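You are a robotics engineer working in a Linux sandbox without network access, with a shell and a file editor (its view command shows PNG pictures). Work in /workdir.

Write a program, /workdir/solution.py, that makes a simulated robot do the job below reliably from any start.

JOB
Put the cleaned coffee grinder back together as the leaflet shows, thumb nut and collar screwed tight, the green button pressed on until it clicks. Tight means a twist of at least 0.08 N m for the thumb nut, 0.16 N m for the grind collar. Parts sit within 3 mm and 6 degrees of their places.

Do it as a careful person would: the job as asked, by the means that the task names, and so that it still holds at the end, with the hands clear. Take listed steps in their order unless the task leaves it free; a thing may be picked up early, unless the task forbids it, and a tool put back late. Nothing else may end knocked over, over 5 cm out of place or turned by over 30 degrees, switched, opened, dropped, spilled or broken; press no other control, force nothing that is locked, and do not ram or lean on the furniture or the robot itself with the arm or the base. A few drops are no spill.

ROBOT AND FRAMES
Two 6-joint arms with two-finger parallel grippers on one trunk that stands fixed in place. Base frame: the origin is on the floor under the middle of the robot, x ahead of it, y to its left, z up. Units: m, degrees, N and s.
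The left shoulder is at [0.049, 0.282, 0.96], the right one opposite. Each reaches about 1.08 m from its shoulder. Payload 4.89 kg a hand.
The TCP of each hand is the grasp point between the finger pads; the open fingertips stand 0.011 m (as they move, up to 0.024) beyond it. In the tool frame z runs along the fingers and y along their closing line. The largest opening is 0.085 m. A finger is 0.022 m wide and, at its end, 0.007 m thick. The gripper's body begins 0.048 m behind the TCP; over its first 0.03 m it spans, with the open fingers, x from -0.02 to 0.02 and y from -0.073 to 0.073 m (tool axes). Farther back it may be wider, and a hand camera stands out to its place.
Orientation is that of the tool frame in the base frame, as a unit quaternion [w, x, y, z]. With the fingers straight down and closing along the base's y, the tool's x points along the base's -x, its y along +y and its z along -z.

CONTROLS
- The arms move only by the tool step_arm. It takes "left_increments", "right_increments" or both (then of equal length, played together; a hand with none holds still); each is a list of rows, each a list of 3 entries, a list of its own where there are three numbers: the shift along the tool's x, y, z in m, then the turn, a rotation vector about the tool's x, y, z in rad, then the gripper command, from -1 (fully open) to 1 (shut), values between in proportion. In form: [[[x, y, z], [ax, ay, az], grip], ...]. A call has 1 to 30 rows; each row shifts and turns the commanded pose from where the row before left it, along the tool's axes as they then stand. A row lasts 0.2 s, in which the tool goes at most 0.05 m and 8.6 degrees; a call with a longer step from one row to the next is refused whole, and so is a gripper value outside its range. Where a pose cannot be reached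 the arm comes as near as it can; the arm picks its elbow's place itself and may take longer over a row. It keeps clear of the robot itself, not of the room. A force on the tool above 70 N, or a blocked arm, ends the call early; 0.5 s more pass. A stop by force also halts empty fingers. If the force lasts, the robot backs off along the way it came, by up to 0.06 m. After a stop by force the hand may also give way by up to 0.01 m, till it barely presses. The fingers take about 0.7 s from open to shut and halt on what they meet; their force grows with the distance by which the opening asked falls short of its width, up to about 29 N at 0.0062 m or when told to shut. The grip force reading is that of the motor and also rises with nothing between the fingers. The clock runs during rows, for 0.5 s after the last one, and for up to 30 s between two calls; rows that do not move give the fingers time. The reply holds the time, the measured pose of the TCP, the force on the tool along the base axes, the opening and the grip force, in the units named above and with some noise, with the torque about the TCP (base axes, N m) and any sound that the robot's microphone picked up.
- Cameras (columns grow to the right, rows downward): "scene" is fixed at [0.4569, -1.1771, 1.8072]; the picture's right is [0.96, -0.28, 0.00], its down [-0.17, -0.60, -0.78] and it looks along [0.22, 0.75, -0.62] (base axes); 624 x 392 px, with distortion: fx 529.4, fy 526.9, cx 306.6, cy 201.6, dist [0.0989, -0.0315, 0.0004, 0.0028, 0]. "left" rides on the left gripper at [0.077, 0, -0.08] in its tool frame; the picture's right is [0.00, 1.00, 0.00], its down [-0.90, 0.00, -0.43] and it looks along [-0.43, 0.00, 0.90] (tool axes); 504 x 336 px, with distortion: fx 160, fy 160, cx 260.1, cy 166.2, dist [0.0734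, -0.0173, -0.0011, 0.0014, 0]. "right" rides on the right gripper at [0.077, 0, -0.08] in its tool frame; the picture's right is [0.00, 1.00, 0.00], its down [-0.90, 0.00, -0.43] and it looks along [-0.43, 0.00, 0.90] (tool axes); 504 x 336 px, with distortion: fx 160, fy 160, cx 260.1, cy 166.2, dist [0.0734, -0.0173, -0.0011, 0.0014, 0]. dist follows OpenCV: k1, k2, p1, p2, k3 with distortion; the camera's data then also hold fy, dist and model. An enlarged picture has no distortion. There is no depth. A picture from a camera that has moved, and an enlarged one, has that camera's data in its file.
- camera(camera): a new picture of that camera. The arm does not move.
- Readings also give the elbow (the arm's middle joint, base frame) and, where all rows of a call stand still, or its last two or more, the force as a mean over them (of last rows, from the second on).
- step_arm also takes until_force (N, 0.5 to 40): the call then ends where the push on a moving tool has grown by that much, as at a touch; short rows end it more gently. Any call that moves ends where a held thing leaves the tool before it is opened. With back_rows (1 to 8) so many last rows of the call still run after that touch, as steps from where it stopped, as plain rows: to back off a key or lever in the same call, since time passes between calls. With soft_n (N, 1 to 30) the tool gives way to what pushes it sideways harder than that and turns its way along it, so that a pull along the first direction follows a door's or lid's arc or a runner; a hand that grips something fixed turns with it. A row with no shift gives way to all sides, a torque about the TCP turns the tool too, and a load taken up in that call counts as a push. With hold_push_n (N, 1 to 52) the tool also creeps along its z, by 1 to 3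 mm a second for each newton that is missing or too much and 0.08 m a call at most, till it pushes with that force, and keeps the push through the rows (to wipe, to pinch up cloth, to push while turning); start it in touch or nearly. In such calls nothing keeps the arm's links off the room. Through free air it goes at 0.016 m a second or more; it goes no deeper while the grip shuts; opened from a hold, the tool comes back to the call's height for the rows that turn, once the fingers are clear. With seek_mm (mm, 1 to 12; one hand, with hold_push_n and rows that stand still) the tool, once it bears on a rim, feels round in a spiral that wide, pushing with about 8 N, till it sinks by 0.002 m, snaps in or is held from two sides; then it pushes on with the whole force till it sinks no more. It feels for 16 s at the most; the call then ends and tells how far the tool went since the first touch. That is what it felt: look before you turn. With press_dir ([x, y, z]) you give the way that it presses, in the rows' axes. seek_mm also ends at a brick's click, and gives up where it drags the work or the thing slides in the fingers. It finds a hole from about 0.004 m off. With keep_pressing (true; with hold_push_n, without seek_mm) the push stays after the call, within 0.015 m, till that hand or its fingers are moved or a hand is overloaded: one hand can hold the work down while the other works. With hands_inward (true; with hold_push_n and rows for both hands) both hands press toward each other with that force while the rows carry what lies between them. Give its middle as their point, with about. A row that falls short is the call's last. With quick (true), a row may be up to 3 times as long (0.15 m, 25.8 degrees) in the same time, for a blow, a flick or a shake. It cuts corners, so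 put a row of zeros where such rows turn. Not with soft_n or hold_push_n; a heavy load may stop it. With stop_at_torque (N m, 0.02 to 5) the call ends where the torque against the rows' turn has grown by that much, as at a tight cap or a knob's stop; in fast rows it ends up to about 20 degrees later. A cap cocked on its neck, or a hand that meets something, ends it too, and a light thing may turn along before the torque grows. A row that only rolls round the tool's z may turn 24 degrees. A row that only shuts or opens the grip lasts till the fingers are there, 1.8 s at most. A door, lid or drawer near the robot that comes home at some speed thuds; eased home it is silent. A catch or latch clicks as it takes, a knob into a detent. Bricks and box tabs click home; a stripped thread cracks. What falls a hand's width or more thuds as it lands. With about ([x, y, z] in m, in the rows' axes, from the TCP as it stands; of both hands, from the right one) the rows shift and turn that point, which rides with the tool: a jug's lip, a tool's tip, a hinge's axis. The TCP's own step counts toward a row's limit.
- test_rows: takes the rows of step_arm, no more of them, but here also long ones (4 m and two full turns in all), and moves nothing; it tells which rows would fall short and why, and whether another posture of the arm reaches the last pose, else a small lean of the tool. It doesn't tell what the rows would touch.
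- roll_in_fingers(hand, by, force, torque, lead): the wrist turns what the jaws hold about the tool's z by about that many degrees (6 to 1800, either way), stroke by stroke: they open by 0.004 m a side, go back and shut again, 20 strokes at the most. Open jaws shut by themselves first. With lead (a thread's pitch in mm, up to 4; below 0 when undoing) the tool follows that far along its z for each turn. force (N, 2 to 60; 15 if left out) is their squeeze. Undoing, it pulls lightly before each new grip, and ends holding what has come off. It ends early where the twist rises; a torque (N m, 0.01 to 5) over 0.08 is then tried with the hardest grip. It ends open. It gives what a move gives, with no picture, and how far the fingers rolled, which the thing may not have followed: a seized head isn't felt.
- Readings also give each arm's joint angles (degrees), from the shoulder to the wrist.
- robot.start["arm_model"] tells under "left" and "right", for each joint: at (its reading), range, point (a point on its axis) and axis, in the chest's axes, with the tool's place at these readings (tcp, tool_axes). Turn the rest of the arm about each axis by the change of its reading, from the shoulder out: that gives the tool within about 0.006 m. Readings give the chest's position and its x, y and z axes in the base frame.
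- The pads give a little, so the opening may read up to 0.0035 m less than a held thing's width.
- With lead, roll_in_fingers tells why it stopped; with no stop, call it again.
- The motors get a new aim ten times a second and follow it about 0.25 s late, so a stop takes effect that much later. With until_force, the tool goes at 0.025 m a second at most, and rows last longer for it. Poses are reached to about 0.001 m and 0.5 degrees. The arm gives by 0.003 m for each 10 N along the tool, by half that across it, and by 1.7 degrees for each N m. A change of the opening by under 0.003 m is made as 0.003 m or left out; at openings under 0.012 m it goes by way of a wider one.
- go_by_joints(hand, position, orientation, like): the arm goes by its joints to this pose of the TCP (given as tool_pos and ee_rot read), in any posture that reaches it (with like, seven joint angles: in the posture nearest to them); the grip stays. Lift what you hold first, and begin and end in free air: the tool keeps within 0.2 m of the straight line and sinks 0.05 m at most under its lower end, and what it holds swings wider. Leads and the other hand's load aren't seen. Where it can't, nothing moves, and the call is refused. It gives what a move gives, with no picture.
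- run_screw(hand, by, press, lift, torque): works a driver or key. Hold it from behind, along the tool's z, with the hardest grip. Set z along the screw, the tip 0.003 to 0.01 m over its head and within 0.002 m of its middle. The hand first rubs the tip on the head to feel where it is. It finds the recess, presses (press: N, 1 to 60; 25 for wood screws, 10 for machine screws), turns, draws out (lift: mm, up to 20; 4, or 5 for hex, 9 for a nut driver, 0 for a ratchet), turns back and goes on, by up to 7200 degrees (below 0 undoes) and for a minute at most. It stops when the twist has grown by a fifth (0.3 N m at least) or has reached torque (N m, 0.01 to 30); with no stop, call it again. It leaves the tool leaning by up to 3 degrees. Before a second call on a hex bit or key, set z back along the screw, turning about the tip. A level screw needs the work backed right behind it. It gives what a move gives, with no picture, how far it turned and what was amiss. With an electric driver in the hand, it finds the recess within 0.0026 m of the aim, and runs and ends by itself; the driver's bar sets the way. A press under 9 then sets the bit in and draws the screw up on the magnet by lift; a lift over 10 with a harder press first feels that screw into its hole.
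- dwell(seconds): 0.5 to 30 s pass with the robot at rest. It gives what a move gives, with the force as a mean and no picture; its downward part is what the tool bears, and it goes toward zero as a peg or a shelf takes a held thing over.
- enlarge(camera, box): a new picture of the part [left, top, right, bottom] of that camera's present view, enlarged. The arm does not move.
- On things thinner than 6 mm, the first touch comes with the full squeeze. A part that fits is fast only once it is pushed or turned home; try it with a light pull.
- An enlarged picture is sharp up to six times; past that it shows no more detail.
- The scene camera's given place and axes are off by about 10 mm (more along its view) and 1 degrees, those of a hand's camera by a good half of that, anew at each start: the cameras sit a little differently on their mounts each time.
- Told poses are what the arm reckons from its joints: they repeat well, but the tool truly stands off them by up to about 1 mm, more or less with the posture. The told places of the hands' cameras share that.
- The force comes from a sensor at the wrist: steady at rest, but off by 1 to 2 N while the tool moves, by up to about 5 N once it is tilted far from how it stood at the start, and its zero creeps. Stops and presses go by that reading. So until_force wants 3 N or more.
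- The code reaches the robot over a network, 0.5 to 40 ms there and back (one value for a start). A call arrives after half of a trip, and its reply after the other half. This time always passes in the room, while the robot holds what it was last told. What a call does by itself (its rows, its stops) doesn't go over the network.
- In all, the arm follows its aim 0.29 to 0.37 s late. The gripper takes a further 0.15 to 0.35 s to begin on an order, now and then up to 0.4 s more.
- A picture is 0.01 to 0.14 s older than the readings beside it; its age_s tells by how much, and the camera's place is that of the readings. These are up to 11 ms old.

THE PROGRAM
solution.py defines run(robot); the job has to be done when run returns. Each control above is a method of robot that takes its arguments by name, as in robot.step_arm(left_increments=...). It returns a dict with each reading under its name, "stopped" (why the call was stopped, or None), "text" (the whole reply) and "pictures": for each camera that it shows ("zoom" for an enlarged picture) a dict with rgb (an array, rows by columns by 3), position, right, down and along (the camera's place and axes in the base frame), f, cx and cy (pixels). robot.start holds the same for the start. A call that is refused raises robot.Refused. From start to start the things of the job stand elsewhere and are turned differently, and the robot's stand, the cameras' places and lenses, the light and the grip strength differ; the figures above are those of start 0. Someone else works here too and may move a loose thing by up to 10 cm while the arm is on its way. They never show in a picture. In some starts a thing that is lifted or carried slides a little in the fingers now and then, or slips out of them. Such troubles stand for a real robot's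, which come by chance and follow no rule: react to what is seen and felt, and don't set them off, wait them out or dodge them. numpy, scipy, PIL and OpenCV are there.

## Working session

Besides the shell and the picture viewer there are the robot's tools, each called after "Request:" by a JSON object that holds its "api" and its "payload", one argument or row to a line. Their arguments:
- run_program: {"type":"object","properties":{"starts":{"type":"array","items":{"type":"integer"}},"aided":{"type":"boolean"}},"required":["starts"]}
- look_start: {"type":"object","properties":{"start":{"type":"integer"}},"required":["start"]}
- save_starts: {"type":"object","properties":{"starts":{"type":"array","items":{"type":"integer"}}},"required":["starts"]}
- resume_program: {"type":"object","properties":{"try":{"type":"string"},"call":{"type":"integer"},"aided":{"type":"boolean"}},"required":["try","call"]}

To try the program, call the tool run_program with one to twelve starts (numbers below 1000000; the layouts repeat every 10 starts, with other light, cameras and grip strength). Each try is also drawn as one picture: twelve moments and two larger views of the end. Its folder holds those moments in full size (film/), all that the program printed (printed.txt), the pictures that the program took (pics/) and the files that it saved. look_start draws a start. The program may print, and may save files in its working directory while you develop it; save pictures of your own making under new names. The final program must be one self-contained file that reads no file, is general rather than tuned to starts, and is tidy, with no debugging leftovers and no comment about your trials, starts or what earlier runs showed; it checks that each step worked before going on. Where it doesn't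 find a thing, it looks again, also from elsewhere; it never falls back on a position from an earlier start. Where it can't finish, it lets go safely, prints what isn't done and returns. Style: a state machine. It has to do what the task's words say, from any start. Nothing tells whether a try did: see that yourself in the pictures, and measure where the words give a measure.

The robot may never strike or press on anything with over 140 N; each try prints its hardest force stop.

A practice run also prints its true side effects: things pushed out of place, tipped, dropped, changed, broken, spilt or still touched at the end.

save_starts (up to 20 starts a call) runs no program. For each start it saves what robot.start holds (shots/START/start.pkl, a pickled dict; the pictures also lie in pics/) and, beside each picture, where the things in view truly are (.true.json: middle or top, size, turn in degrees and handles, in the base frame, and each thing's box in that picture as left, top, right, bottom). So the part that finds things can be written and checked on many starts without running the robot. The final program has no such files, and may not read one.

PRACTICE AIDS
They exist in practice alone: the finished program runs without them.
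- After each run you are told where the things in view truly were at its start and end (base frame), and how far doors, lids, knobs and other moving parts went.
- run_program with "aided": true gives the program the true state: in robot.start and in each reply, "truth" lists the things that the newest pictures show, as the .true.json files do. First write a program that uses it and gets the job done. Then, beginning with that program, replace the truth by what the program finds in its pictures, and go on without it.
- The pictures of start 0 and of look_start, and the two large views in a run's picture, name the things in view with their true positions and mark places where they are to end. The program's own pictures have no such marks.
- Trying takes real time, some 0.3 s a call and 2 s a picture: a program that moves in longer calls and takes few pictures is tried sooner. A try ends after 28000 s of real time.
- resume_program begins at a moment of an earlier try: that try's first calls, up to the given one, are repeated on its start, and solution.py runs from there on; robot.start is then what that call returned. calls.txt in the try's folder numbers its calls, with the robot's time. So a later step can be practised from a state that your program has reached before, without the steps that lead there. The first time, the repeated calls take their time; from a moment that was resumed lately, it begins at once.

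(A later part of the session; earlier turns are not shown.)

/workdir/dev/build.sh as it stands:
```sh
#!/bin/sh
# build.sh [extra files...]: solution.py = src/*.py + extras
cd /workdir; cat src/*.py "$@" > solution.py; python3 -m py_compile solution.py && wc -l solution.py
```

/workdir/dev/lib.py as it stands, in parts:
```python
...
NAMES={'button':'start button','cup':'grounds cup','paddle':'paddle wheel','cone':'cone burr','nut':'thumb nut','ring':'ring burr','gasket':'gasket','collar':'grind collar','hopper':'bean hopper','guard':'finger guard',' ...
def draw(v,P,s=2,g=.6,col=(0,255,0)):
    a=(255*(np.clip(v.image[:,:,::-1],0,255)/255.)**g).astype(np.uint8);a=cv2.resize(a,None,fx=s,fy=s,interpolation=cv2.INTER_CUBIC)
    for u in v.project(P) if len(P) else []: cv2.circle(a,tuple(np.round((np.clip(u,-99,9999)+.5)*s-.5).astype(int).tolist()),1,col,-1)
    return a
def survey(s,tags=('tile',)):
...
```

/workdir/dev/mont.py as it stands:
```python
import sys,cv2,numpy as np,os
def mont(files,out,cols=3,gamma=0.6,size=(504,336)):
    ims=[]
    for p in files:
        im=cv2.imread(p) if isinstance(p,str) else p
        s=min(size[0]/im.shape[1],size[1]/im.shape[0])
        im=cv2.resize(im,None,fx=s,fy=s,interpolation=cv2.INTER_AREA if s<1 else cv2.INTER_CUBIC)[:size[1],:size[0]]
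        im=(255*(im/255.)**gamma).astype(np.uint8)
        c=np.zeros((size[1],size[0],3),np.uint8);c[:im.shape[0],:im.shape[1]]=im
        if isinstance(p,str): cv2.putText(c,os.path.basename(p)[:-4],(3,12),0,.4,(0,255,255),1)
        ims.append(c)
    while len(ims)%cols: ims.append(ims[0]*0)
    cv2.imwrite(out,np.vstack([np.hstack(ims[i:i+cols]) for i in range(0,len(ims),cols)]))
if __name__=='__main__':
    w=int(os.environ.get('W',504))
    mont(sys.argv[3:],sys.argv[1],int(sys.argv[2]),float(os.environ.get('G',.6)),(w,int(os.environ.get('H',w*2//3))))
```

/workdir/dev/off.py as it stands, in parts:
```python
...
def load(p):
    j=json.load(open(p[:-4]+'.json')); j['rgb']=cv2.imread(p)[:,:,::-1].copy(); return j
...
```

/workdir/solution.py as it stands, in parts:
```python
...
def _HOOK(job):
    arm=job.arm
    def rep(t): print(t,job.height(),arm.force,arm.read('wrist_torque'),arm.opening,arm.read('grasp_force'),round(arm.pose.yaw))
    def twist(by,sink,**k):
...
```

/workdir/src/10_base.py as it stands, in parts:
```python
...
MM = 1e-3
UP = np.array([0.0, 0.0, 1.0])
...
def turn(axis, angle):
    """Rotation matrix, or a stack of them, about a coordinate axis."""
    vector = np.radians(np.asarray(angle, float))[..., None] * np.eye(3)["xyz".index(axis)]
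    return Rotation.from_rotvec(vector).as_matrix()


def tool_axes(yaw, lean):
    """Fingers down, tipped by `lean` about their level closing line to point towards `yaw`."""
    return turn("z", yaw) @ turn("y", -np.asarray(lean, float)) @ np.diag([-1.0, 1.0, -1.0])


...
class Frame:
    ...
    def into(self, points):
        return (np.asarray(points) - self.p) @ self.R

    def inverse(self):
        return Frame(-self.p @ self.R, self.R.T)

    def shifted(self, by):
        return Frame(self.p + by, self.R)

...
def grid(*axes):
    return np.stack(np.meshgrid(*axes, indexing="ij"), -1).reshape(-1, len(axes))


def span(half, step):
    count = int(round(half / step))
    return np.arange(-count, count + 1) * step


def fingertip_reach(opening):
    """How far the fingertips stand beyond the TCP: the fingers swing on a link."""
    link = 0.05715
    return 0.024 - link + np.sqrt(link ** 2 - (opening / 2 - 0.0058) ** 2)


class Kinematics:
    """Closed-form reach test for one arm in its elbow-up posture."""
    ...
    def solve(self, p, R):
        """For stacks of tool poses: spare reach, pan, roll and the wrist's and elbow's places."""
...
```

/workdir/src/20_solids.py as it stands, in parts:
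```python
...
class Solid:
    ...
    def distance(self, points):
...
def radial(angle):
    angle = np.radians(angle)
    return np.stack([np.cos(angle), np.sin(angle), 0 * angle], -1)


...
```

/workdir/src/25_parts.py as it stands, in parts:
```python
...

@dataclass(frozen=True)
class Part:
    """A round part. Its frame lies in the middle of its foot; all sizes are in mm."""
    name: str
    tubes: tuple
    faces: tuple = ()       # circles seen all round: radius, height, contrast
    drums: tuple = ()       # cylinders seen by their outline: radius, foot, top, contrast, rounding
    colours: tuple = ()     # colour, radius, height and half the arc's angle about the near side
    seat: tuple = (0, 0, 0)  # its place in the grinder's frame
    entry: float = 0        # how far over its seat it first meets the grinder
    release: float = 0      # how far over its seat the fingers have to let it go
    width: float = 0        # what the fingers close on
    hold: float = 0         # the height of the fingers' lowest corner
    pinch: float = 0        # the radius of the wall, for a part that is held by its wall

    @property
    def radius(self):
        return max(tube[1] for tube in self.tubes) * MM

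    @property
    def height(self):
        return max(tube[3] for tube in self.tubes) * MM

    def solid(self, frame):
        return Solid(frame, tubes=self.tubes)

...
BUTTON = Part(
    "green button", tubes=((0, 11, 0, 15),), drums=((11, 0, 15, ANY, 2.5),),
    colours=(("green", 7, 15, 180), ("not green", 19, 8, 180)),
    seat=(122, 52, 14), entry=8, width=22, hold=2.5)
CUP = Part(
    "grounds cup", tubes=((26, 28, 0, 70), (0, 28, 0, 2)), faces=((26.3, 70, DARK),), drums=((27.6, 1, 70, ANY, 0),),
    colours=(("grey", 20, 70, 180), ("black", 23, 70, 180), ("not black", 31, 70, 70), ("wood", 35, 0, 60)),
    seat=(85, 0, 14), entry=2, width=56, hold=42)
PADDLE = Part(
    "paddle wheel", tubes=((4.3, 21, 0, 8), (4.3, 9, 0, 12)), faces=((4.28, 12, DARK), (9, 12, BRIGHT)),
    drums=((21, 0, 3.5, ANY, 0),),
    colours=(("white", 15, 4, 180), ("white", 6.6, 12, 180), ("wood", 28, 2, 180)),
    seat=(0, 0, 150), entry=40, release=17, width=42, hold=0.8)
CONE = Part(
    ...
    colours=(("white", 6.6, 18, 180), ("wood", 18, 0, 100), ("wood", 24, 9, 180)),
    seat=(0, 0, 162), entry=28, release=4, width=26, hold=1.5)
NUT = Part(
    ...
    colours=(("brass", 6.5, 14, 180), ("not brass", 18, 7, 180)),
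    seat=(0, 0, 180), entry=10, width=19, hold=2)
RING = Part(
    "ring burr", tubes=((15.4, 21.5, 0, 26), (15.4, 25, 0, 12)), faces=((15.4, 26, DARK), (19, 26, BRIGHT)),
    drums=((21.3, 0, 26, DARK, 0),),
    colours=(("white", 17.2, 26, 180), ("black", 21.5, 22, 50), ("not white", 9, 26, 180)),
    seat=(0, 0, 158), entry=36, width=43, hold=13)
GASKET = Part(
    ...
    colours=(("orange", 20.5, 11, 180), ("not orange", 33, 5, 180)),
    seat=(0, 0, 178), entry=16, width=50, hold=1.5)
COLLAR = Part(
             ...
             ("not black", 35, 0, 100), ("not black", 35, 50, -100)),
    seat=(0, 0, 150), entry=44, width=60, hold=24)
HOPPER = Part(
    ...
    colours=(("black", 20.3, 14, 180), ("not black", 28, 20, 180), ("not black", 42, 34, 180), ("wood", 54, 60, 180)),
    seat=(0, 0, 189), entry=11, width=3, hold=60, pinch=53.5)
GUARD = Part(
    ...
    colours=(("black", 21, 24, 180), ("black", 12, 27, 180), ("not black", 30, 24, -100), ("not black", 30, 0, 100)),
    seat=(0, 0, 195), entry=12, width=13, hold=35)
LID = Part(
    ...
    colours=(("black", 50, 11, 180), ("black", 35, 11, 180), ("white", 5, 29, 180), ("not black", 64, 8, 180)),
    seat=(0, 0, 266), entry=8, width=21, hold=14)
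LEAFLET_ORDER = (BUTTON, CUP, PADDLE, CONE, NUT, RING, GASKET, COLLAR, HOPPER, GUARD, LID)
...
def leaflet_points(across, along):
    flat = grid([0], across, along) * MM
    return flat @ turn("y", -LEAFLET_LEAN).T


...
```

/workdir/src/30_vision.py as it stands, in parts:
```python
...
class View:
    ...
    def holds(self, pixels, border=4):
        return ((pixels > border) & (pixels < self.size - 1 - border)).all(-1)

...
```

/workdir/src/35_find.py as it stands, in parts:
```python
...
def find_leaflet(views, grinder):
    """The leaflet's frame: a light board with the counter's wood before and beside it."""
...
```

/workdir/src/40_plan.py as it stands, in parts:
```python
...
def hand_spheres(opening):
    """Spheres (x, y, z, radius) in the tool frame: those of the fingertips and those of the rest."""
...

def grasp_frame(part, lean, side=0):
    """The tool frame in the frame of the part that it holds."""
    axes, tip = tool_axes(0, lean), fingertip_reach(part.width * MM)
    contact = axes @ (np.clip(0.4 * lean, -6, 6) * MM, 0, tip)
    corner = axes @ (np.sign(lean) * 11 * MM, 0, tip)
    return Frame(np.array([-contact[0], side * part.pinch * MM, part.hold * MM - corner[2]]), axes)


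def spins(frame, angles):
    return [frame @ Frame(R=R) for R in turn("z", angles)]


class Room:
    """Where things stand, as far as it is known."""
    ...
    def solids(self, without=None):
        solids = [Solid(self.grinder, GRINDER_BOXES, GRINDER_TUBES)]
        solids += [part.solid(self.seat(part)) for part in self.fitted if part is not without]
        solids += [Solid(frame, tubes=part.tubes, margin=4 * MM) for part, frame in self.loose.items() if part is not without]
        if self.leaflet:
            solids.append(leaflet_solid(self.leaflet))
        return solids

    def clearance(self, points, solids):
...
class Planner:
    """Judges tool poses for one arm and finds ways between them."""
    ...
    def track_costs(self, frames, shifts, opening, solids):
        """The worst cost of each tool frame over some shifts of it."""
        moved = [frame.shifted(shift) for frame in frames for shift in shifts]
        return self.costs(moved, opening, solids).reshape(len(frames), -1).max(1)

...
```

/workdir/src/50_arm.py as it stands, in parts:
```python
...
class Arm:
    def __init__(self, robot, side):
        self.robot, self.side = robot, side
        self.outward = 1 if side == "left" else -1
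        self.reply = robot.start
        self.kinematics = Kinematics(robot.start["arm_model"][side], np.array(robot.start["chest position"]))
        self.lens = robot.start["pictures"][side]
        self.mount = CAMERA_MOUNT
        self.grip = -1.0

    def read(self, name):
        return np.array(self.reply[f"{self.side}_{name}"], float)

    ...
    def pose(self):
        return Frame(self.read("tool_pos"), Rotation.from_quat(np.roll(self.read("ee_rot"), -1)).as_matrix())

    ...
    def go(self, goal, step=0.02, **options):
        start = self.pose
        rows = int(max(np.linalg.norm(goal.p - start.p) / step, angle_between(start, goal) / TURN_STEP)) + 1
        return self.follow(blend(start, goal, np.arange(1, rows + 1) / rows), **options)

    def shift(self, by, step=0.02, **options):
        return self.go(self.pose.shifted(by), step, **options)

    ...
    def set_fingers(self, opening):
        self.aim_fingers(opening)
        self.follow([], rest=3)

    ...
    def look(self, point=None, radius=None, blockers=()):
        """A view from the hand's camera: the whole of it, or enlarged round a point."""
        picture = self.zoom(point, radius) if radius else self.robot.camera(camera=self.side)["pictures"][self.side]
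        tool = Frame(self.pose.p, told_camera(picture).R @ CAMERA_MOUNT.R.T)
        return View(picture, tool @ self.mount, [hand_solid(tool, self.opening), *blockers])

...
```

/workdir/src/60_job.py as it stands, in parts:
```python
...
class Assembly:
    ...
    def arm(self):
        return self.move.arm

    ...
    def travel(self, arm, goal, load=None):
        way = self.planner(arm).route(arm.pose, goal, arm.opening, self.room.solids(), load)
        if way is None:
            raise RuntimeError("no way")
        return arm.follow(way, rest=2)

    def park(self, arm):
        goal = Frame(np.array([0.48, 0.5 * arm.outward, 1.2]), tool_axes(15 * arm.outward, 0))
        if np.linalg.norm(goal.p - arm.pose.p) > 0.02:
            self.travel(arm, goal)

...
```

View /tmp/m.png

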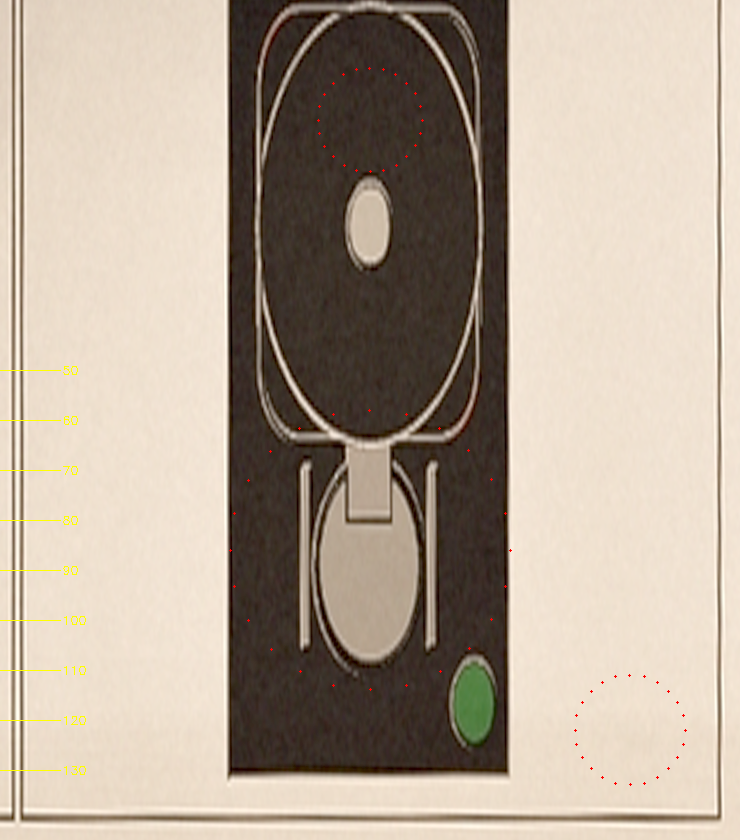

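Request:
{"api": "resume_program", "payload": {
  "try": "006_start3",
  "call": 106,
  "aided": true
}}

```text
start 3: the program ran to its end; ended at 366 s after 59 calls; force stops 0; side effects: grinder nut is still touched; picture: runs/009_start3/film.png
truly, at the start (base frame, m): grinder body middle [0.736, -0.103, 0.917], turned -98.0 degrees; paddle wheel middle [0.943, -0.124, 0.828], turned -55.0 degrees; cone burr middle [0.801, 0.029, 0.831], turned -63.0 degrees; ring burr middle [0.92, 0.197, 0.835], turned 102.0 degrees; gasket middle [0.771, 0.264, 0.827], turned -87.0 degrees; bean hopper middle [0.674, -0.278, 0.864], turned -85.0 degrees; finger guard middle [0.936, 0.083, 0.849], turned 27.0 degrees; hopper lid middle [0.62, -0.617, 0.836], turned 76.0 degrees; grounds cup middle [0.905, 0.333, 0.857], turned -126.0 degrees; thumb nut middle [0.626, -0.383, 0.829], turned 29.0 degrees; grind collar middle [0.652, 0.098, 0.847], turned -73.0 degrees; start button middle [0.728, 0.167, 0.829], turned 28.0 degrees
truly, at the end (base frame, m): grinder body middle [0.736, -0.103, 0.917], turned -98.0 degrees; paddle wheel middle [0.775, -0.108, 0.978], turned -56.0 degrees; cone burr middle [0.776, -0.109, 0.993], turned -63.0 degrees; ring burr middle [0.92, 0.197, 0.835], turned 102.0 degrees; gasket middle [0.771, 0.264, 0.827], turned -87.0 degrees; bean hopper middle [0.674, -0.278, 0.864], turned -85.0 degrees; finger guard middle [0.936, 0.083, 0.849], turned 27.0 degrees; hopper lid middle [0.62, -0.617, 0.836], turned 76.0 degrees; grounds cup middle [0.693, -0.097, 0.871], turned -103.0 degrees; thumb nut middle [0.776, -0.108, 1.009], turned 31.0 degrees; grind collar middle [0.652, 0.098, 0.847], turned -73.0 degrees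; start button middle [0.648, -0.143, 0.845], turned 31.0 degrees; top plan drawer middle [0.723, -0.074, 0.693], slid to 0.0 (shut 0.0, open 0.306); leaflet middle [0.859, -0.486, 0.955], turned -97.0 degrees
truly, parts that move: top plan drawer slides from 0 (shut) to 306 (open) mm: 0 at the start, 0 to 0 on the way, 0 at the end; third plan drawer slides from 0 (shut) to 306 (open) mm: 0 at the start, 0 to 0 on the way, 0 at the end; top guest drawer slides from 0 (shut) to 306 (open) mm: 0 at the start, 0 to 0 on the way, 0 at the end; top workshop drawer slides from 0 (shut) to 306 (open) mm: 0 at the start, 0 to 0 on the way, 0 at the end; third workshop drawer slides from 0 (shut) to 306 (open) mm: 0 at the start, 0 to 0 on the way, 0 at the end; third guest drawer slides from 0 (shut) to 306 (open) mm: 0 at the start, 0 to 0 on the way, 0 at the end
[-0.03  0.12 -0.01] 0.0185 37.5 42
regrip [  0.08  -0.05 185.11] [-1.01  1.24  0.37] [ 0.02  0.16 -0.02] 0.0185 37.8 -138
turned [ -0.11   0.02 184.61] [ 0.44 -0.3   0.11] [ 0.    0.09 -0.01] 0.0185 37.5 42
regrip [  0.04   0.16 185.51] [-0.23  1.71 -0.32] [-0.04  0.24 -0.02] 0.0185 37.9 -138
turned [ -0.16  -0.04 184.81] [ 0.95  0.21 -0.51] [0.04 0.09 0.01] 0.0179 37.1 42
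regrip [ -0.16  -0.5  184.91] [-0.86  0.59 -0.28] [0.08 0.05 0.  ] 0.0179 37.5 -138
turned [ -0.02   0.31 184.41] [-2.68  2.5   0.65] [-0.05  0.07  0.03] 0.0179 37.8 42
regrip [ -0.06  -0.25 185.31] [-1.62  1.98 -0.27] [0.03 0.08 0.  ] 0.0179 37.8 -138
turned [ -0.19   0.31 184.81] [-2.38  2.11 -0.27] [-0.03  0.14  0.01] 0.0179 37.6 42
regrip [  0.57   0.28 185.02] [-1.94  1.82  0.12] [0.03 0.12 0.01] 0.0179 37.5 -138
turned [ -0.82  -0.27 184.52] [ 0.07  3.59 -0.48] [ 0.11  0.05 -0.02] 0.0179 37.5 42
regrip [  0.69   0.42 185.03] [-1.49  1.81 -0.18] [-0.04  0.07  0.01] 0.0179 38.4 -138
turned [ -0.66  -0.22 184.52] [ 0.47  3.8  -0.23] [0.2  0.2  0.03] 0.0179 37.4 42
regrip [  0.69   0.27 184.83] [-1.42  1.63  0.29] [0.   0.09 0.01] 0.0179 38.2 -138
turned [ -0.81  -0.55 184.32] [ 0.78  3.65 -0.17] [0.12 0.15 0.02] 0.0179 37.6 42
regrip [ -0.01  -0.28 185.04] [-2.86  3.73  0.93] [0.02 0.16 0.01] 0.0179 37.9 -138
turned [ -0.23   0.46 184.74] [-1.19  1.79  0.07] [0.07 0.25 0.1 ] 0.0179 38.2 43
regrip [  0.55   0.2  184.96] [-2.83  2.44  0.77] [0.09 0.07 0.02] 0.0179 37.5 -138
   [156] stop: stopped in row 3 (right hand): the torque grew by the amount asked; the commanded pose is now t
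turned [  0.67   0.14 184.96] [ 0.7  0.4 -0.1] [-0.01  0.08 -0.13] 0.0185 37.0 -145
rest [  0.65   0.2  184.96] [ 0.   -0.25  0.02] [-0.05  0.02 -0.05] 0.0185 37.6 -145
rest [  0.65   0.2  184.96] [-0.05 -0.25 -0.03] [-0.07  0.05 -0.04] 0.0185 37.6 -145
rest [  0.62   0.13 184.96] [-0.1  -0.26 -0.04] [-0.06  0.06 -0.03] 0.0185 37.5 -145
rest [  0.62   0.13 184.96] [-0.15 -0.25 -0.03] [-0.05  0.03 -0.03] 0.0185 37.7 -145
more [  0.69   0.17 184.96] [ 0.3  -0.34  0.03] [0.04 0.03 0.08] 0.0185 37.6 -146
more [  0.78   0.11 184.97] [-0.05 -0.21 -0.05] [-0.08 -0.03  0.1 ] 0.0185 37.8 -148
more [  0.69   0.11 184.96] [ 0.02 -0.26 -0.26] [-0.02 -0.02  0.14] 0.0185 37.6 -150
more [  0.64  -0.03 184.96] [ 0.31  0.15 -0.66] [-0.03 -0.04  0.26] 0.0185 37.5 -152
 in hand [-0.55 -0.16  0.46] [ 1.05  0.87 57.28] 0.33
truth xy [-0.31 -0.62] z [180. 194.] tilt 0 yaw 129 body [0.736, -0.103] -98.0
calls 165 time 366.4 cpu 1
```

```bash
cd /workdir; head -24 runs/009_start3/printed.txt
```

```text
start [  0.26  -0.16 186.41] [1.   0.21 0.3 ] [-0.03  0.09 -0.01] 0.0189 37.9 -138
pre [  0.06  -0.18 186.51] [1.02 0.07 2.67] [-0.04  0.12  0.  ] 0.0189 38.0 -138
turned [ -0.22   0.25 186.01] [-1.51  2.33  2.66] [0.   0.15 0.03] 0.0189 37.7 42
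regrip [  0.42   0.21 185.01] [ 0.24  0.75 -0.52] [0.   0.11 0.01] 0.0189 38.1 -138
turned [ -0.42  -0.3  184.51] [ 0.1  -0.06 -0.69] [0.06 0.09 0.  ] 0.0189 38.1 42
regrip [  0.22   0.03 184.91] [-1.    1.13 -0.43] [0.04 0.02 0.  ] 0.0189 37.8 -138
turned [ -0.23  -0.04 184.31] [ 0.52  0.12 -0.24] [-0.01  0.11 -0.01] 0.0189 37.7 42
regrip [ -0.02  -0.15 185.11] [-0.9   1.4  -0.38] [ 0.03  0.12 -0.01] 0.0189 37.2 -138
turned [  0.26   0.39 184.61] [ 0.24  0.15 -0.19] [-0.03  0.12 -0.01] 0.0185 37.5 42
regrip [  0.08  -0.05 185.11] [-1.01  1.24  0.37] [ 0.02  0.16 -0.02] 0.0185 37.8 -138
turned [ -0.11   0.02 184.61] [ 0.44 -0.3   0.11] [ 0.    0.09 -0.01] 0.0185 37.5 42
regrip [  0.04   0.16 185.51] [-0.23  1.71 -0.32] [-0.04  0.24 -0.02] 0.0185 37.9 -138
turned [ -0.16  -0.04 184.81] [ 0.95  0.21 -0.51] [0.04 0.09 0.01] 0.0179 37.1 42
regrip [ -0.16  -0.5  184.91] [-0.86  0.59 -0.28] [0.08 0.05 0.  ] 0.0179 37.5 -138
turned [ -0.02   0.31 184.41] [-2.68  2.5   0.65] [-0.05  0.07  0.03] 0.0179 37.8 42
regrip [ -0.06  -0.25 185.31] [-1.62  1.98 -0.27] [0.03 0.08 0.  ] 0.0179 37.8 -138
turned [ -0.19   0.31 184.81] [-2.38  2.11 -0.27] [-0.03  0.14  0.01] 0.0179 37.6 42
regrip [  0.57   0.28 185.02] [-1.94  1.82  0.12] [0.03 0.12 0.01] 0.0179 37.5 -138
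turned [ -0.82  -0.27 184.52] [ 0.07  3.59 -0.48] [ 0.11  0.05 -0.02] 0.0179 37.5 42
regrip [  0.69   0.42 185.03] [-1.49  1.81 -0.18] [-0.04  0.07  0.01] 0.0179 38.4 -138
turned [ -0.66  -0.22 184.52] [ 0.47  3.8  -0.23] [0.2  0.2  0.03] 0.0179 37.4 42
regrip [  0.69   0.27 184.83] [-1.42  1.63  0.29] [0.   0.09 0.01] 0.0179 38.2 -138
turned [ -0.81  -0.55 184.32] [ 0.78  3.65 -0.17] [0.12 0.15 0.02] 0.0179 37.6 42
regrip [ -0.01  -0.28 185.04] [-2.86  3.73  0.93] [0.02 0.16 0.01] 0.0179 37.9 -138
```

```bash
cd /workdir
python3 - <<'E'
import re
s=open('/workdir/src/25_parts.py').read()
s=s.replace('''@dataclass(frozen=True)
class Part:''','''@dataclass(frozen=True)
class Grip:
    """A way to hold a part, in mm."""
    width: float        # what the fingers close on
    height: float       # that of the fingers' lowest corner
    offset: float = 0   # from the part's axis to the wall that is pinched
    release: float = 0  # how far over its seat the fingers have to let the part go
    cost: float = 0


@dataclass(frozen=True)
class Part:''')
a=s.index("    release: float = 0      #");b=s.index("\n    @property\n    def radius")
s=s[:a]+'''    grips: tuple = ()
    pitch: float = 0        # of its thread, if it is screwed on
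    turns: float = 0        # from the start of its thread to its seat
    torque: float = 0       # the twist (N m) at which it counts as tight
'''+s[b:]
for old,new in [("width=22, hold=2.5","grips=(Grip(22, 2.5),)"),
 ("seat=(85, 0, 14), entry=2, width=56, hold=42","seat=(86, 0, 14), entry=2,\n    grips=(Grip(55, 42), Grip(55, 57, cost=1), Grip(3, 50, 25.5, cost=3), Grip(3, 50, -25.5, cost=3))"),
 ("release=17, width=42, hold=0.8","grips=(Grip(41.5, 0.8, release=17), Grip(18, 8.5, release=2, cost=4))"),
 ("release=4, width=26, hold=1.5","grips=(Grip(26.5, 1.5, release=4.5),)"),
 ("width=19, hold=2","grips=(Grip(19, 2),), pitch=1, turns=6, torque=0.08"),
 ("width=43, hold=13","grips=(Grip(42.5, 13),)"),
 ("seat=(0, 0, 178), entry=16, width=50, hold=1.5","seat=(0, 0, 179), entry=15, grips=(Grip(47, 1.5),)"),
 ("width=60, hold=24","grips=(Grip(60, 26),), pitch=2, turns=2, torque=0.16"),
 ("seat=(0, 0, 189), entry=11, width=3, hold=60, pinch=53.5","seat=(0, 0, 190), entry=10, grips=(Grip(3, 60, 53.5), Grip(3, 60, -53.5))"),
 ("entry=12, width=13, hold=35","entry=80, grips=(Grip(14, 33),)"),
 ("seat=(0, 0, 266), entry=8, width=21, hold=14","seat=(0, 0, 267), entry=8, grips=(Grip(21, 14),)")]:
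    assert old in s,old; s=s.replace(old,new)
open('/workdir/src/25_parts.py','w').write(s)
s=open('/workdir/src/40_plan.py').read()
a=s.index("def grasp_frame");b=s.index("def spins")
s=s[:a]+'''def grasp_frame(grip, lean):
    """The tool frame in the frame of the part that it holds."""
    axes, tip = tool_axes(0, lean), fingertip_reach(grip.width * MM)
    contact = axes @ (np.clip(0.4 * lean, -6, 6) * MM * (not grip.offset), 0, tip)
    corner = axes @ (np.sign(lean) * 11 * MM, 0, tip)
    return Frame(np.array([-contact[0], grip.offset * MM, grip.height * MM - corner[2]]), axes)


def grasps(part, leans):
    """The ways to hold a part that keep the rest of the hand off it: grip, lean and tool frame."""
    for grip, lean in itertools.product(part.grips, leans):
        grasp, spheres = grasp_frame(grip, lean), hand_spheres(grip.width * MM)[1]
        if (part.solid(grasp.inverse()).distance(spheres[:, :3]) > spheres[:, 3]).all():
            yield grip, lean, grasp


'''+s[b:]
open('/workdir/src/40_plan.py','w').write(s)
E
cat >> dev/lib.py <<'E'
def true_room(s):
    V,tr,S=survey(s,());room=Room(tr['body']);f=f'/workdir/keep/room{s}.pkl'
    if not os.path.exists(f):
        V=survey(s,('full',))[0];L=find_leaflet(V,room.grinder);pickle.dump((L.p,L.R),open(f,'wb'))
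    room.leaflet=Frame(*pickle.load(open(f,'rb')));room.wall=Frame(*pickle.load(open(f'/workdir/keep/wall{s}.pkl','rb')))
    room.loose={p:Frame(tr[k].p,tr[k].R@turn('z',90)) for k,p in zip(NAMES,LEAFLET_ORDER)}
    return room,S
E
cat > dev/t_plan.py <<'E'
from lib import *
for s in range(10):
    room,S=true_room(s)
    d=np.array([room.wall.into(f.p) for f in room.loose.values()]);print('depth',d[:,0].min().round(3),d[:,0].max().round(3),room.wall.into(room.leaflet.p)[0].round(3),room.wall.into(room.grinder.out([[.14,.07,0],[.14,-.07,0],[-.06,0,0]]))[:,0].min().round(3))
    P={h:Planner(Kinematics(S['arm_model'][h],np.array(S['chest position'])),room) for h in('left','right')}
    out=[];t=time.time()
    for part in LEAFLET_ORDER:
        sol=room.solids(part);res=[]
        for h,pl in P.items():
            for grip,lean,g in grasps(part,span(60,7.5)):
                    A=np.arange(0,360,7.5)
                    a=pl.track_costs([f@g for f in spins(room.loose[part],A)],[0*UP,.04*UP],min(.085,(grip.width+18)*MM),sol)
                    sh=[0*UP,room.grinder.R[:,0]*.012] if part is CUP else [grip.release*MM*UP,(part.entry+10)*MM*UP]
                    b=pl.track_costs([f@g for f in spins(room.seat(part),A)],sh,(grip.width+8)*MM,sol)
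                    c=(a+np.minimum(b,np.roll(b,24))).min() if part is RING else a.min()+b.min()
                    res.append((round(float(c+grip.cost+(lean/25)**2),1),h[0],f'{lean:.0f}/{part.grips.index(grip)}',round(float(a.min()),1),round(float(b.min()),1)))
        r=min(res)
        if r[0]>1.5:out.append(f"{part.name[:5]}:{r[1]}{r[2]}({r[3]},{r[4]})" if r[0]<99 else f"{part.name[:5]}:NONE pick{min((x[3],x[1],x[2]) for x in res)} place{min((x[4],x[1],x[2]) for x in res)}")
        del room.loose[part];room.fitted.append(part)
    print(s,round(time.time()-t),*out)
E
cd dev; python3 t_plan.py; python3 - <<'E'
from lib import *
F=[]
for s in (4,6,9):
    room,S=true_room(s)
    for v in survey(s,('full',))[0]:
        F.append(draw(v,np.vstack([room.wall.out(grid([0,-.45,-.5],span(.9,.02),[0])),room.leaflet.out(leaflet_points([-210,210],span(150,10)+150))]),1)[::-1,::-1].copy())
mont(F,'/tmp/m.png',2,1)
E
```

```text
depth -0.359 -0.074 -0.222 -0.382
0 4 groun:r-38/2(1.0,0.0)
depth -0.374 -0.061 -0.24 -0.365
1 4 finge:l22/0(0.0,2.9)
depth -0.427 -0.114 -0.286 -0.385
2 4 gaske:l-45/0(0.6,0.0) finge:NONE pick(0.0, 'l', '-15/0') place(1.7, 'r', '-22/0')
depth -0.395 -0.083 -0.222 -0.393
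3 4 finge:l-22/0(0.0,1.7)
depth -0.374 -0.06 -0.232 -0.36
4 4 thumb:r38/0(0.0,0.0)
depth -0.384 -0.074 -0.214 -0.343
5 4 gaske:l-45/0(0.3,0.0) grind:l30/0(0.0,0.1)
depth -0.4 -0.052 -0.22 -0.362
6 4 paddl:NONE pick(inf, 'l', '-15/0') place(0.0, 'l', '-15/0')
depth -0.356 -0.062 -0.238 -0.366
7 4 gaske:l38/0(0.6,0.0) finge:NONE pick(0.0, 'l', '-15/0') place(1.7, 'r', '-22/0')
depth -0.389 -0.054 -0.238 -0.377
8 4 groun:l-30/3(0.0,0.7)
depth -0.376 -0.065 -0.215 -0.247
9 4 green:NONE pick(0.0, 'l', '-15/0') place(inf, 'l', '-15/0') groun:NONE pick(0.0, 'l', '-15/0') place(inf, 'l', '-15/0') finge:l15/0(0.0,1.3)
```

View /tmp/m.png

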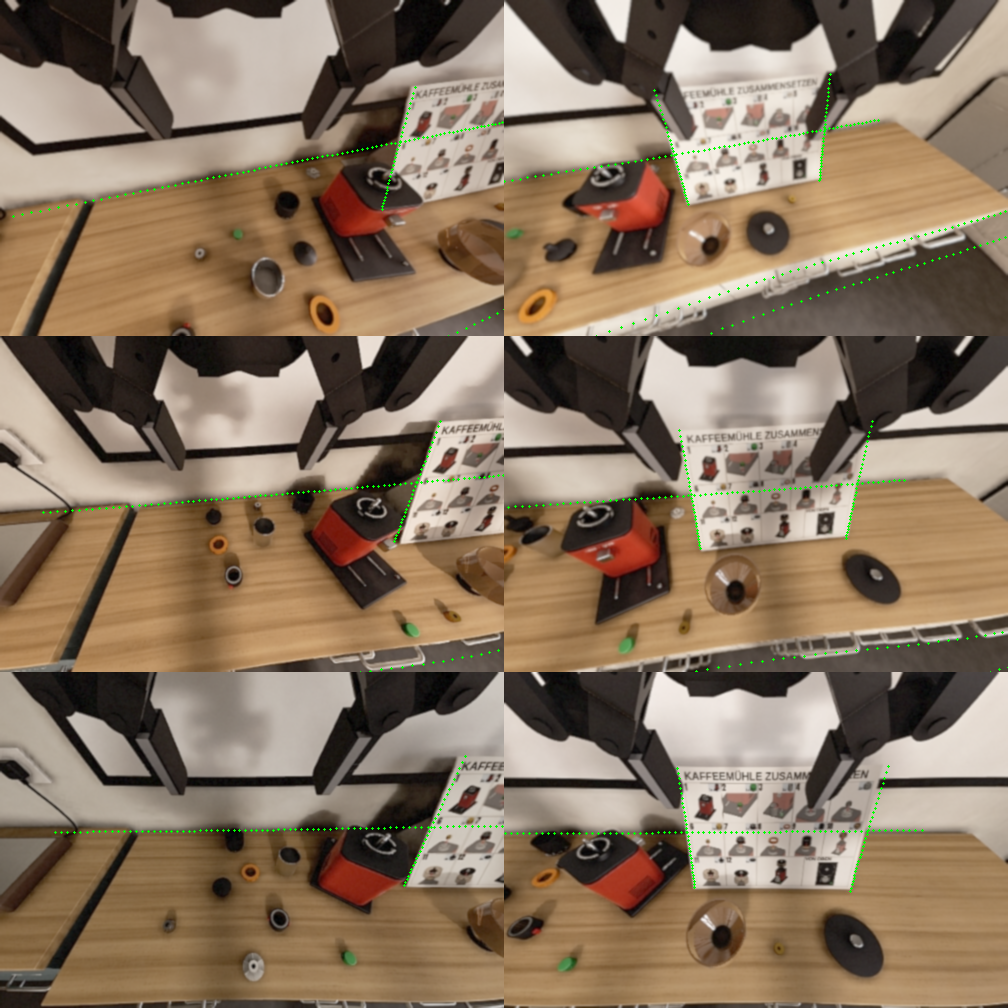

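```bash
cd /workdir/dev; cat > t_tight.py <<'E'
from lib import *
def study(s,part,place,opening_extra,sides=(0,)):
    room,S=true_room(s)
    for p in LEAFLET_ORDER[:LEAFLET_ORDER.index(part)]: del room.loose[p];room.fitted.append(p)
    F=room.seat(part) if place else room.loose[part];sol=room.solids(part);print('==',s,part.name,F.p,room.wall.into(F.p)[0])
    for h in('left','right'):
        K=Kinematics(S['arm_model'][h],np.array(S['chest position']));res=[]
        for grip,lean,g in grasps(part,span(75,5)):
          for sd in sides:
            A=np.arange(0,360,3.);fr=[f@Frame(R=turn('x',sd))@g for f in spins(F,A)];p=np.array([f.p for f in fr]);R=np.array([f.R for f in fr])
            spare,_,roll,(c,k,fe,el)=K.solve(p,R);tips,rest=hand_spheres(min(85,grip.width+opening_extra)*MM)
            P=p[:,None]+rest[:,:3]@R.swapaxes(1,2);gap=room.clearance(P,sol)-rest[:,3]
            ga=(room.clearance(np.stack([c,k,*np.linspace(fe,el,6)],1),sol)-.06).min(1)
            m=np.min([spare,gap.min(1),ga,(175-abs(roll))*.005],0);i=m.argmax();j=gap[i].argmin()
            res.append((round(m[i]/MM,1).item(),part.grips.index(grip),int(lean),sd,round(fr[i].yaw+180),'spare',round(spare[i]/MM),'roll',round(roll[i]),'hand',round(gap[i,j]/MM),(rest[j]/MM).round().tolist(),(room.grinder.into(P[i,j])/MM).round().tolist(),'arm',round(ga[i]/MM)))
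        for r in sorted(res)[::-1][:4]: print(h,*r)
study(9,BUTTON,1,6);study(9,CUP,1,6);study(6,PADDLE,0,10)
E
python3 t_tight.py
```

```text
== 9 green button [0.96 0.03 0.84] -0.06495247877944228
left 1.4 0 -60 0 98 spare 39 roll 109 hand 1 [5.0, 46.0, -42.0, 8.0] [54.0, 63.0, 63.0] arm 11
left 0.0 0 55 0 278 spare 35 roll -72 hand 0 [-5.0, -46.0, -42.0, 8.0] [56.0, 60.0, 67.0] arm 25
left 0.0 0 -55 0 98 spare 35 roll 108 hand 0 [5.0, 46.0, -42.0, 8.0] [56.0, 60.0, 67.0] arm 25
left -0.5 0 -65 0 95 spare 32 roll 104 hand -1 [5.0, -57.0, -72.0, 9.0] [120.0, 152.0, 71.0] arm 5
right -3.6 0 25 0 53 spare 2 roll 35 hand -4 [5.0, 57.0, -72.0, 9.0] [61.0, 19.0, 105.0] arm 8
right -3.6 0 -25 0 233 spare 2 roll -145 hand -4 [-5.0, -57.0, -72.0, 9.0] [61.0, 19.0, 105.0] arm 8
right -5.1 0 30 0 56 spare 16 roll 38 hand -5 [5.0, 57.0, -72.0, 9.0] [62.0, 8.0, 102.0] arm -3
right -5.1 0 -30 0 233 spare 19 roll -145 hand -5 [-5.0, -57.0, -72.0, 9.0] [60.0, 11.0, 102.0] arm 3
== 9 grounds cup [0.9  0.01 0.84] -0.12303801198120018
left -8.1 2 -5 0 146 spare -7 roll 165 hand -8 [-7.0, -30.0, -27.0, 7.0] [75.0, 6.0, 115.0] arm 82
left -8.1 1 -10 0 131 spare 5 roll 148 hand -8 [-44.0, 8.0, -88.0, 15.0] [28.0, 10.0, 171.0] arm 74
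left -8.7 3 -5 0 158 spare -9 roll 174 hand -8 [-7.0, 22.0, -21.0, 7.0] [75.0, 2.0, 109.0] arm 69
left -9.8 0 -5 0 155 spare -10 roll 173 hand -6 [-44.0, -8.0, -88.0, 15.0] [34.0, 3.0, 160.0] arm 65
right -1.3 2 -20 0 257 spare -1 roll -117 hand -1 [-44.0, 8.0, -104.0, 15.0] [144.0, -71.0, 173.0] arm 8
right -4.9 2 -15 0 248 spare -4 roll -127 hand -5 [5.0, -39.0, -40.0, 8.0] [75.0, -14.0, 130.0] arm 24
right -5.4 3 -20 0 287 spare -2 roll -86 hand -5 [7.0, -30.0, -27.0, 7.0] [57.0, -49.0, 118.0] arm 10
right -5.7 3 15 0 62 spare 2 roll 47 hand -6 [5.0, 56.0, -66.0, 9.0] [57.0, -30.0, 153.0] arm 29
== 6 paddle wheel [0.97 0.02 0.82] -0.0787578866586438
left 4.0 1 25 0 14 spare 5 roll 31 hand 5 [5.0, 57.0, -72.0, 9.0] [-69.0, 50.0, 98.0] arm 4
left 4.0 1 -25 0 194 spare 5 roll -149 hand 5 [-5.0, -57.0, -72.0, 9.0] [-69.0, 50.0, 98.0] arm 4
left 0.5 1 30 0 293 spare 14 roll -53 hand 1 [5.0, -57.0, -72.0, 9.0] [-42.0, 65.0, 94.0] arm 6
left 0.5 1 -30 0 113 spare 14 roll 127 hand 1 [-5.0, 57.0, -72.0, 9.0] [-42.0, 65.0, 94.0] arm 6
right 5.0 1 25 0 14 spare 9 roll -4 hand 5 [5.0, 57.0, -72.0, 9.0] [-69.0, 50.0, 98.0] arm 24
right 3.9 0 25 0 11 spare 8 roll -7 hand 4 [0.0, 0.0, -122.0, 41.0] [-44.0, 100.0, 136.0] arm 14
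right 3.9 0 -25 0 191 spare 8 roll 173 hand 4 [0.0, 0.0, -122.0, 41.0] [-44.0, 100.0, 136.0] arm 14
right 3.7 1 -25 0 191 spare 8 roll 173 hand 4 [0.0, 0.0, -122.0, 41.0] [-43.0, 100.0, 145.0] arm 21
```

```bash
cd /workdir/dev; cat > t_shift.py <<'E'
from lib import *
def best(room,P,part,place):
    sol=room.solids(part);res=[];A=np.arange(0,360,7.5)
    for h,pl in P.items():
        for grip,lean,g in grasps(part,span(50,10)):
            if place:
                sh=[0*UP,room.grinder.R[:,0]*.012] if part is CUP else [grip.release*MM*UP,(part.entry+10)*MM*UP]
                b=pl.track_costs([f@g for f in spins(room.seat(part),A)],sh,(grip.width+8)*MM,sol)
            else: b=pl.track_costs([f@g for f in spins(room.loose[part],A)],[0*UP,.04*UP],min(.085,(grip.width+14)*MM),sol)
            res.append((round(float(b.min()+grip.cost+(lean/25)**2),1),h[0],int(lean),part.grips.index(grip),round(float(b.min()),1)))
    return min(res)
for s,items in((9,((BUTTON,1),(CUP,1))),(6,((PADDLE,0),)),(0,((BUTTON,1),(CUP,1))),(8,((BUTTON,1),(CUP,1)))):
    room,S=true_room(s);G=room.grinder;out=[]
    P={h:Planner(Kinematics(S['arm_model'][h],np.array(S['chest position'])),room) for h in('left','right')}
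    for dy in(-24,-12,0,12,24):
        for a in range(90,271,45):
            c=G.out([.02,0,0])
            for r in(.042,.038,.034):
                room.grinder=Frame(c+radial(a)*r,turn('z',dy))@Frame(-c)@G
                if np.linalg.norm(room.grinder.out([[0,0,0],[.04,0,0]])-G.out([[0,0,0],[.04,0,0]]),axis=1).max()<.0435:break
            r=[best(room,P,*i) for i in items];out.append((round(sum(x[0] for x in r),1),dy,a,r))
    for o in sorted(out)[:6]:print(s,*o)
E
time python3 t_shift.py
```

```text
9 6.4 -24 135 [(4.2, 'r', -30, 0, 2.7), (2.2, 'r', -20, 0, 1.6)]
9 10.5 24 180 [(1.5, 'l', -30, 0, 0.1), (9.0, 'l', -50, 3, 2.0)]
9 11.1 0 135 [(4.9, 'l', -50, 0, 0.9), (6.2, 'r', -30, 2, 1.7)]
9 11.7 24 135 [(1.6, 'l', -30, 0, 0.2), (10.1, 'l', -50, 3, 3.1)]
9 inf -24 90 [(inf, 'l', -50, 0, inf), (5.0, 'r', 30, 3, 0.6)]
9 inf -24 180 [(inf, 'l', -50, 0, inf), (3.8, 'r', -10, 1, 2.7)]
6 2.9 0 90 [(2.9, 'r', 30, 0, 1.5)]
6 2.9 12 90 [(2.9, 'r', 30, 0, 1.5)]
6 2.9 12 135 [(2.9, 'r', 30, 0, 1.5)]
6 2.9 24 90 [(2.9, 'r', 30, 0, 1.5)]
6 2.9 24 135 [(2.9, 'r', 30, 0, 1.5)]
6 3.0 0 135 [(3.0, 'r', 30, 0, 1.5)]
0 0.8 -24 135 [(0.2, 'l', 0, 0, 0.2), (0.6, 'r', 20, 0, 0.0)]
0 0.8 -24 180 [(0.2, 'l', 0, 0, 0.2), (0.6, 'r', 20, 0, 0.0)]
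0 0.8 -24 225 [(0.2, 'r', -10, 0, 0.0), (0.6, 'r', 20, 0, 0.0)]
0 0.8 -12 180 [(0.2, 'l', -10, 0, 0.0), (0.6, 'r', 20, 0, 0.0)]
0 0.9 -12 225 [(0.2, 'r', 0, 0, 0.2), (0.7, 'r', 20, 0, 0.1)]
0 1.0 24 180 [(0.2, 'l', -10, 0, 0.0), (0.8, 'l', -20, 0, 0.2)]
8 0.8 24 135 [(0.2, 'l', -10, 0, 0.0), (0.6, 'l', 20, 0, 0.0)]
8 0.8 24 180 [(0.2, 'l', -10, 0, 0.0), (0.6, 'l', 20, 0, 0.0)]
8 0.9 12 180 [(0.2, 'l', -10, 0, 0.0), (0.7, 'l', 20, 0, 0.1)]
8 0.9 24 225 [(0.2, 'l', -10, 0, 0.0), (0.7, 'l', 20, 0, 0.0)]
8 1.0 12 135 [(0.2, 'l', -10, 0, 0.0), (0.8, 'l', -20, 0, 0.2)]
8 1.0 24 90 [(0.2, 'l', -10, 0, 0.0), (0.8, 'l', -20, 0, 0.2)]
real	0m40.007s
user	0m40.001s
sys	0m0.108s
```

```bash
cd /workdir
cat > /tmp/h.py <<'E'
def _HOOK(job):
    job.survey();arm=job.arms[0];job.park(job.arms[1]);G=job.room.grinder
    print({p.name:f.p for p,f in job.room.loose.items()})
    def rep(t): print(t,G.into(arm.pose.p)/MM,arm.force,arm.read('wrist_torque'),arm.opening,arm.read('grasp_force'),round(arm.pose.yaw),round(arm.pose.tilt,1))
    goal=G@Frame(R=turn('z',90))@grasp_frame(Grip(51,152),0)
    for w in (.02,.047,.07): arm.set_fingers(w);print(w,arm.opening)
    job.travel(arm,goal.shifted(.05*UP));arm.look(G.out((0,0,.16)),.04)
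    arm.go(goal,.005,rest=2,until_force=6);arm.set_fingers(0);rep('grip')
    for i in range(4): arm.shift(3*MM*UP,.002,rest=3);rep('lift')
    arm.look(G.out((0,0,.16)),.1)
    arm.go(Frame(arm.pose.p+(-.04,.03,0),turn('z',-40)@arm.pose.R),.003,rest=3);rep('moved')
    arm.look(G.out((0,0,.16)),.1)
    for i in range(4): arm.shift(-3*MM*UP,.002,rest=3);rep('lower')
    arm.set_fingers(.07);arm.shift(.05*UP,rest=2);arm.look()
E
dev/build.sh dev/rec.py /tmp/h.py
```

```text
1211 solution.py
```

Request:
{"api": "run_program", "payload": {
  "starts": [9],
  "aided": true
}}

```text
start 9: the program ran to its end; ended at 35 s after 22 calls; force stops 0; side effects: none; picture: runs/010_start9/film.png
truly, at the start (base frame, m): grinder body middle [0.864, 0.03, 0.917], turned 59.0 degrees; paddle wheel middle [0.645, 0.296, 0.828], turned -55.0 degrees; cone burr middle [0.717, 0.486, 0.831], turned -46.0 degrees; ring burr middle [0.726, 0.236, 0.835], turned 75.0 degrees; gasket middle [0.851, 0.297, 0.827], turned 149.0 degrees; bean hopper middle [0.703, -0.193, 0.864], turned 165.0 degrees; finger guard middle [0.802, 0.373, 0.849], turned 90.0 degrees; hopper lid middle [0.698, -0.476, 0.836], turned -121.0 degrees; grounds cup middle [0.867, 0.196, 0.857], turned 35.0 degrees; thumb nut middle [0.683, -0.318, 0.829], turned -105.0 degrees; grind collar middle [0.956, 0.346, 0.847], turned 174.0 degrees; start button middle [0.661, 0.105, 0.829], turned 74.0 degrees
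truly, at the end (base frame, m): grinder body middle [0.864, 0.03, 0.917], turned 59.0 degrees; paddle wheel middle [0.645, 0.296, 0.828], turned -55.0 degrees; cone burr middle [0.717, 0.486, 0.831], turned -46.0 degrees; ring burr middle [0.726, 0.236, 0.835], turned 75.0 degrees; gasket middle [0.851, 0.297, 0.827], turned 149.0 degrees; bean hopper middle [0.703, -0.193, 0.864], turned 165.0 degrees; finger guard middle [0.802, 0.373, 0.849], turned 90.0 degrees; hopper lid middle [0.698, -0.476, 0.836], turned -121.0 degrees; grounds cup middle [0.867, 0.196, 0.857], turned 35.0 degrees; thumb nut middle [0.683, -0.318, 0.829], turned -105.0 degrees; grind collar middle [0.956, 0.346, 0.847], turned 174.0 degrees; start button middle [0.661, 0.105, 0.829], turned 74.0 degrees
[0] 0s survey
calibrated True
calibrated True
grinder [0.83 0.05 0.82] -31.22318686431702 0.8289817232375979
{'green button': array([0.66, 0.11, 0.82]), 'grounds cup': array([0.87, 0.2 , 0.82]), 'paddle wheel': array([0.64, 0.3 , 0.82]), 'cone burr': array([0.72, 0.49, 0.82]), 'thumb nut': array([ 0.68, -0.32,  0.82]), 'ring burr': array([0.73, 0.24, 0.82]), 'gasket': array([0.85, 0.3 , 0.82]), 'grind collar': array([0.96, 0.35, 0.82]), 'bean hopper': array([ 0.7 , -0.19,  0.82]), 'finger guard': array([0.8 , 0.37, 0.82]), 'hopper lid': array([ 0.7 , -0.48,  0.82])}
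0.02 0.02
0.047 0.0468
0.07 0.07
Traceback (most recent call last):
  File "solution.py", line 1188, in run
    if _HOOK: _HOOK(job)
              ~~~~~^^^^^
  File "solution.py", line 1204, in _HOOK
    job.travel(arm,goal.shifted(.05*UP));arm.look(G.out((0,0,.16)),.04)
    ~~~~~~~~~~^^^^^^^^^^^^^^^^^^^^^^^^^^
  File "solution.py", line 953, in travel
    raise RuntimeError("no way")
RuntimeError: no way
calls 22 time 35.2 cpu 23
```

```bash
cd /workdir; sed -i 's/arm=job.arms\[0\];job.park(job.arms\[1\])/arm=job.arms[1];job.park(job.arms[0])/; s/Grip(51,152),0)/Grip(51,152),20)/; /p.name:f.p/d' /tmp/h.py; dev/build.sh dev/rec.py /tmp/h.py
```

```text
1210 solution.py
```

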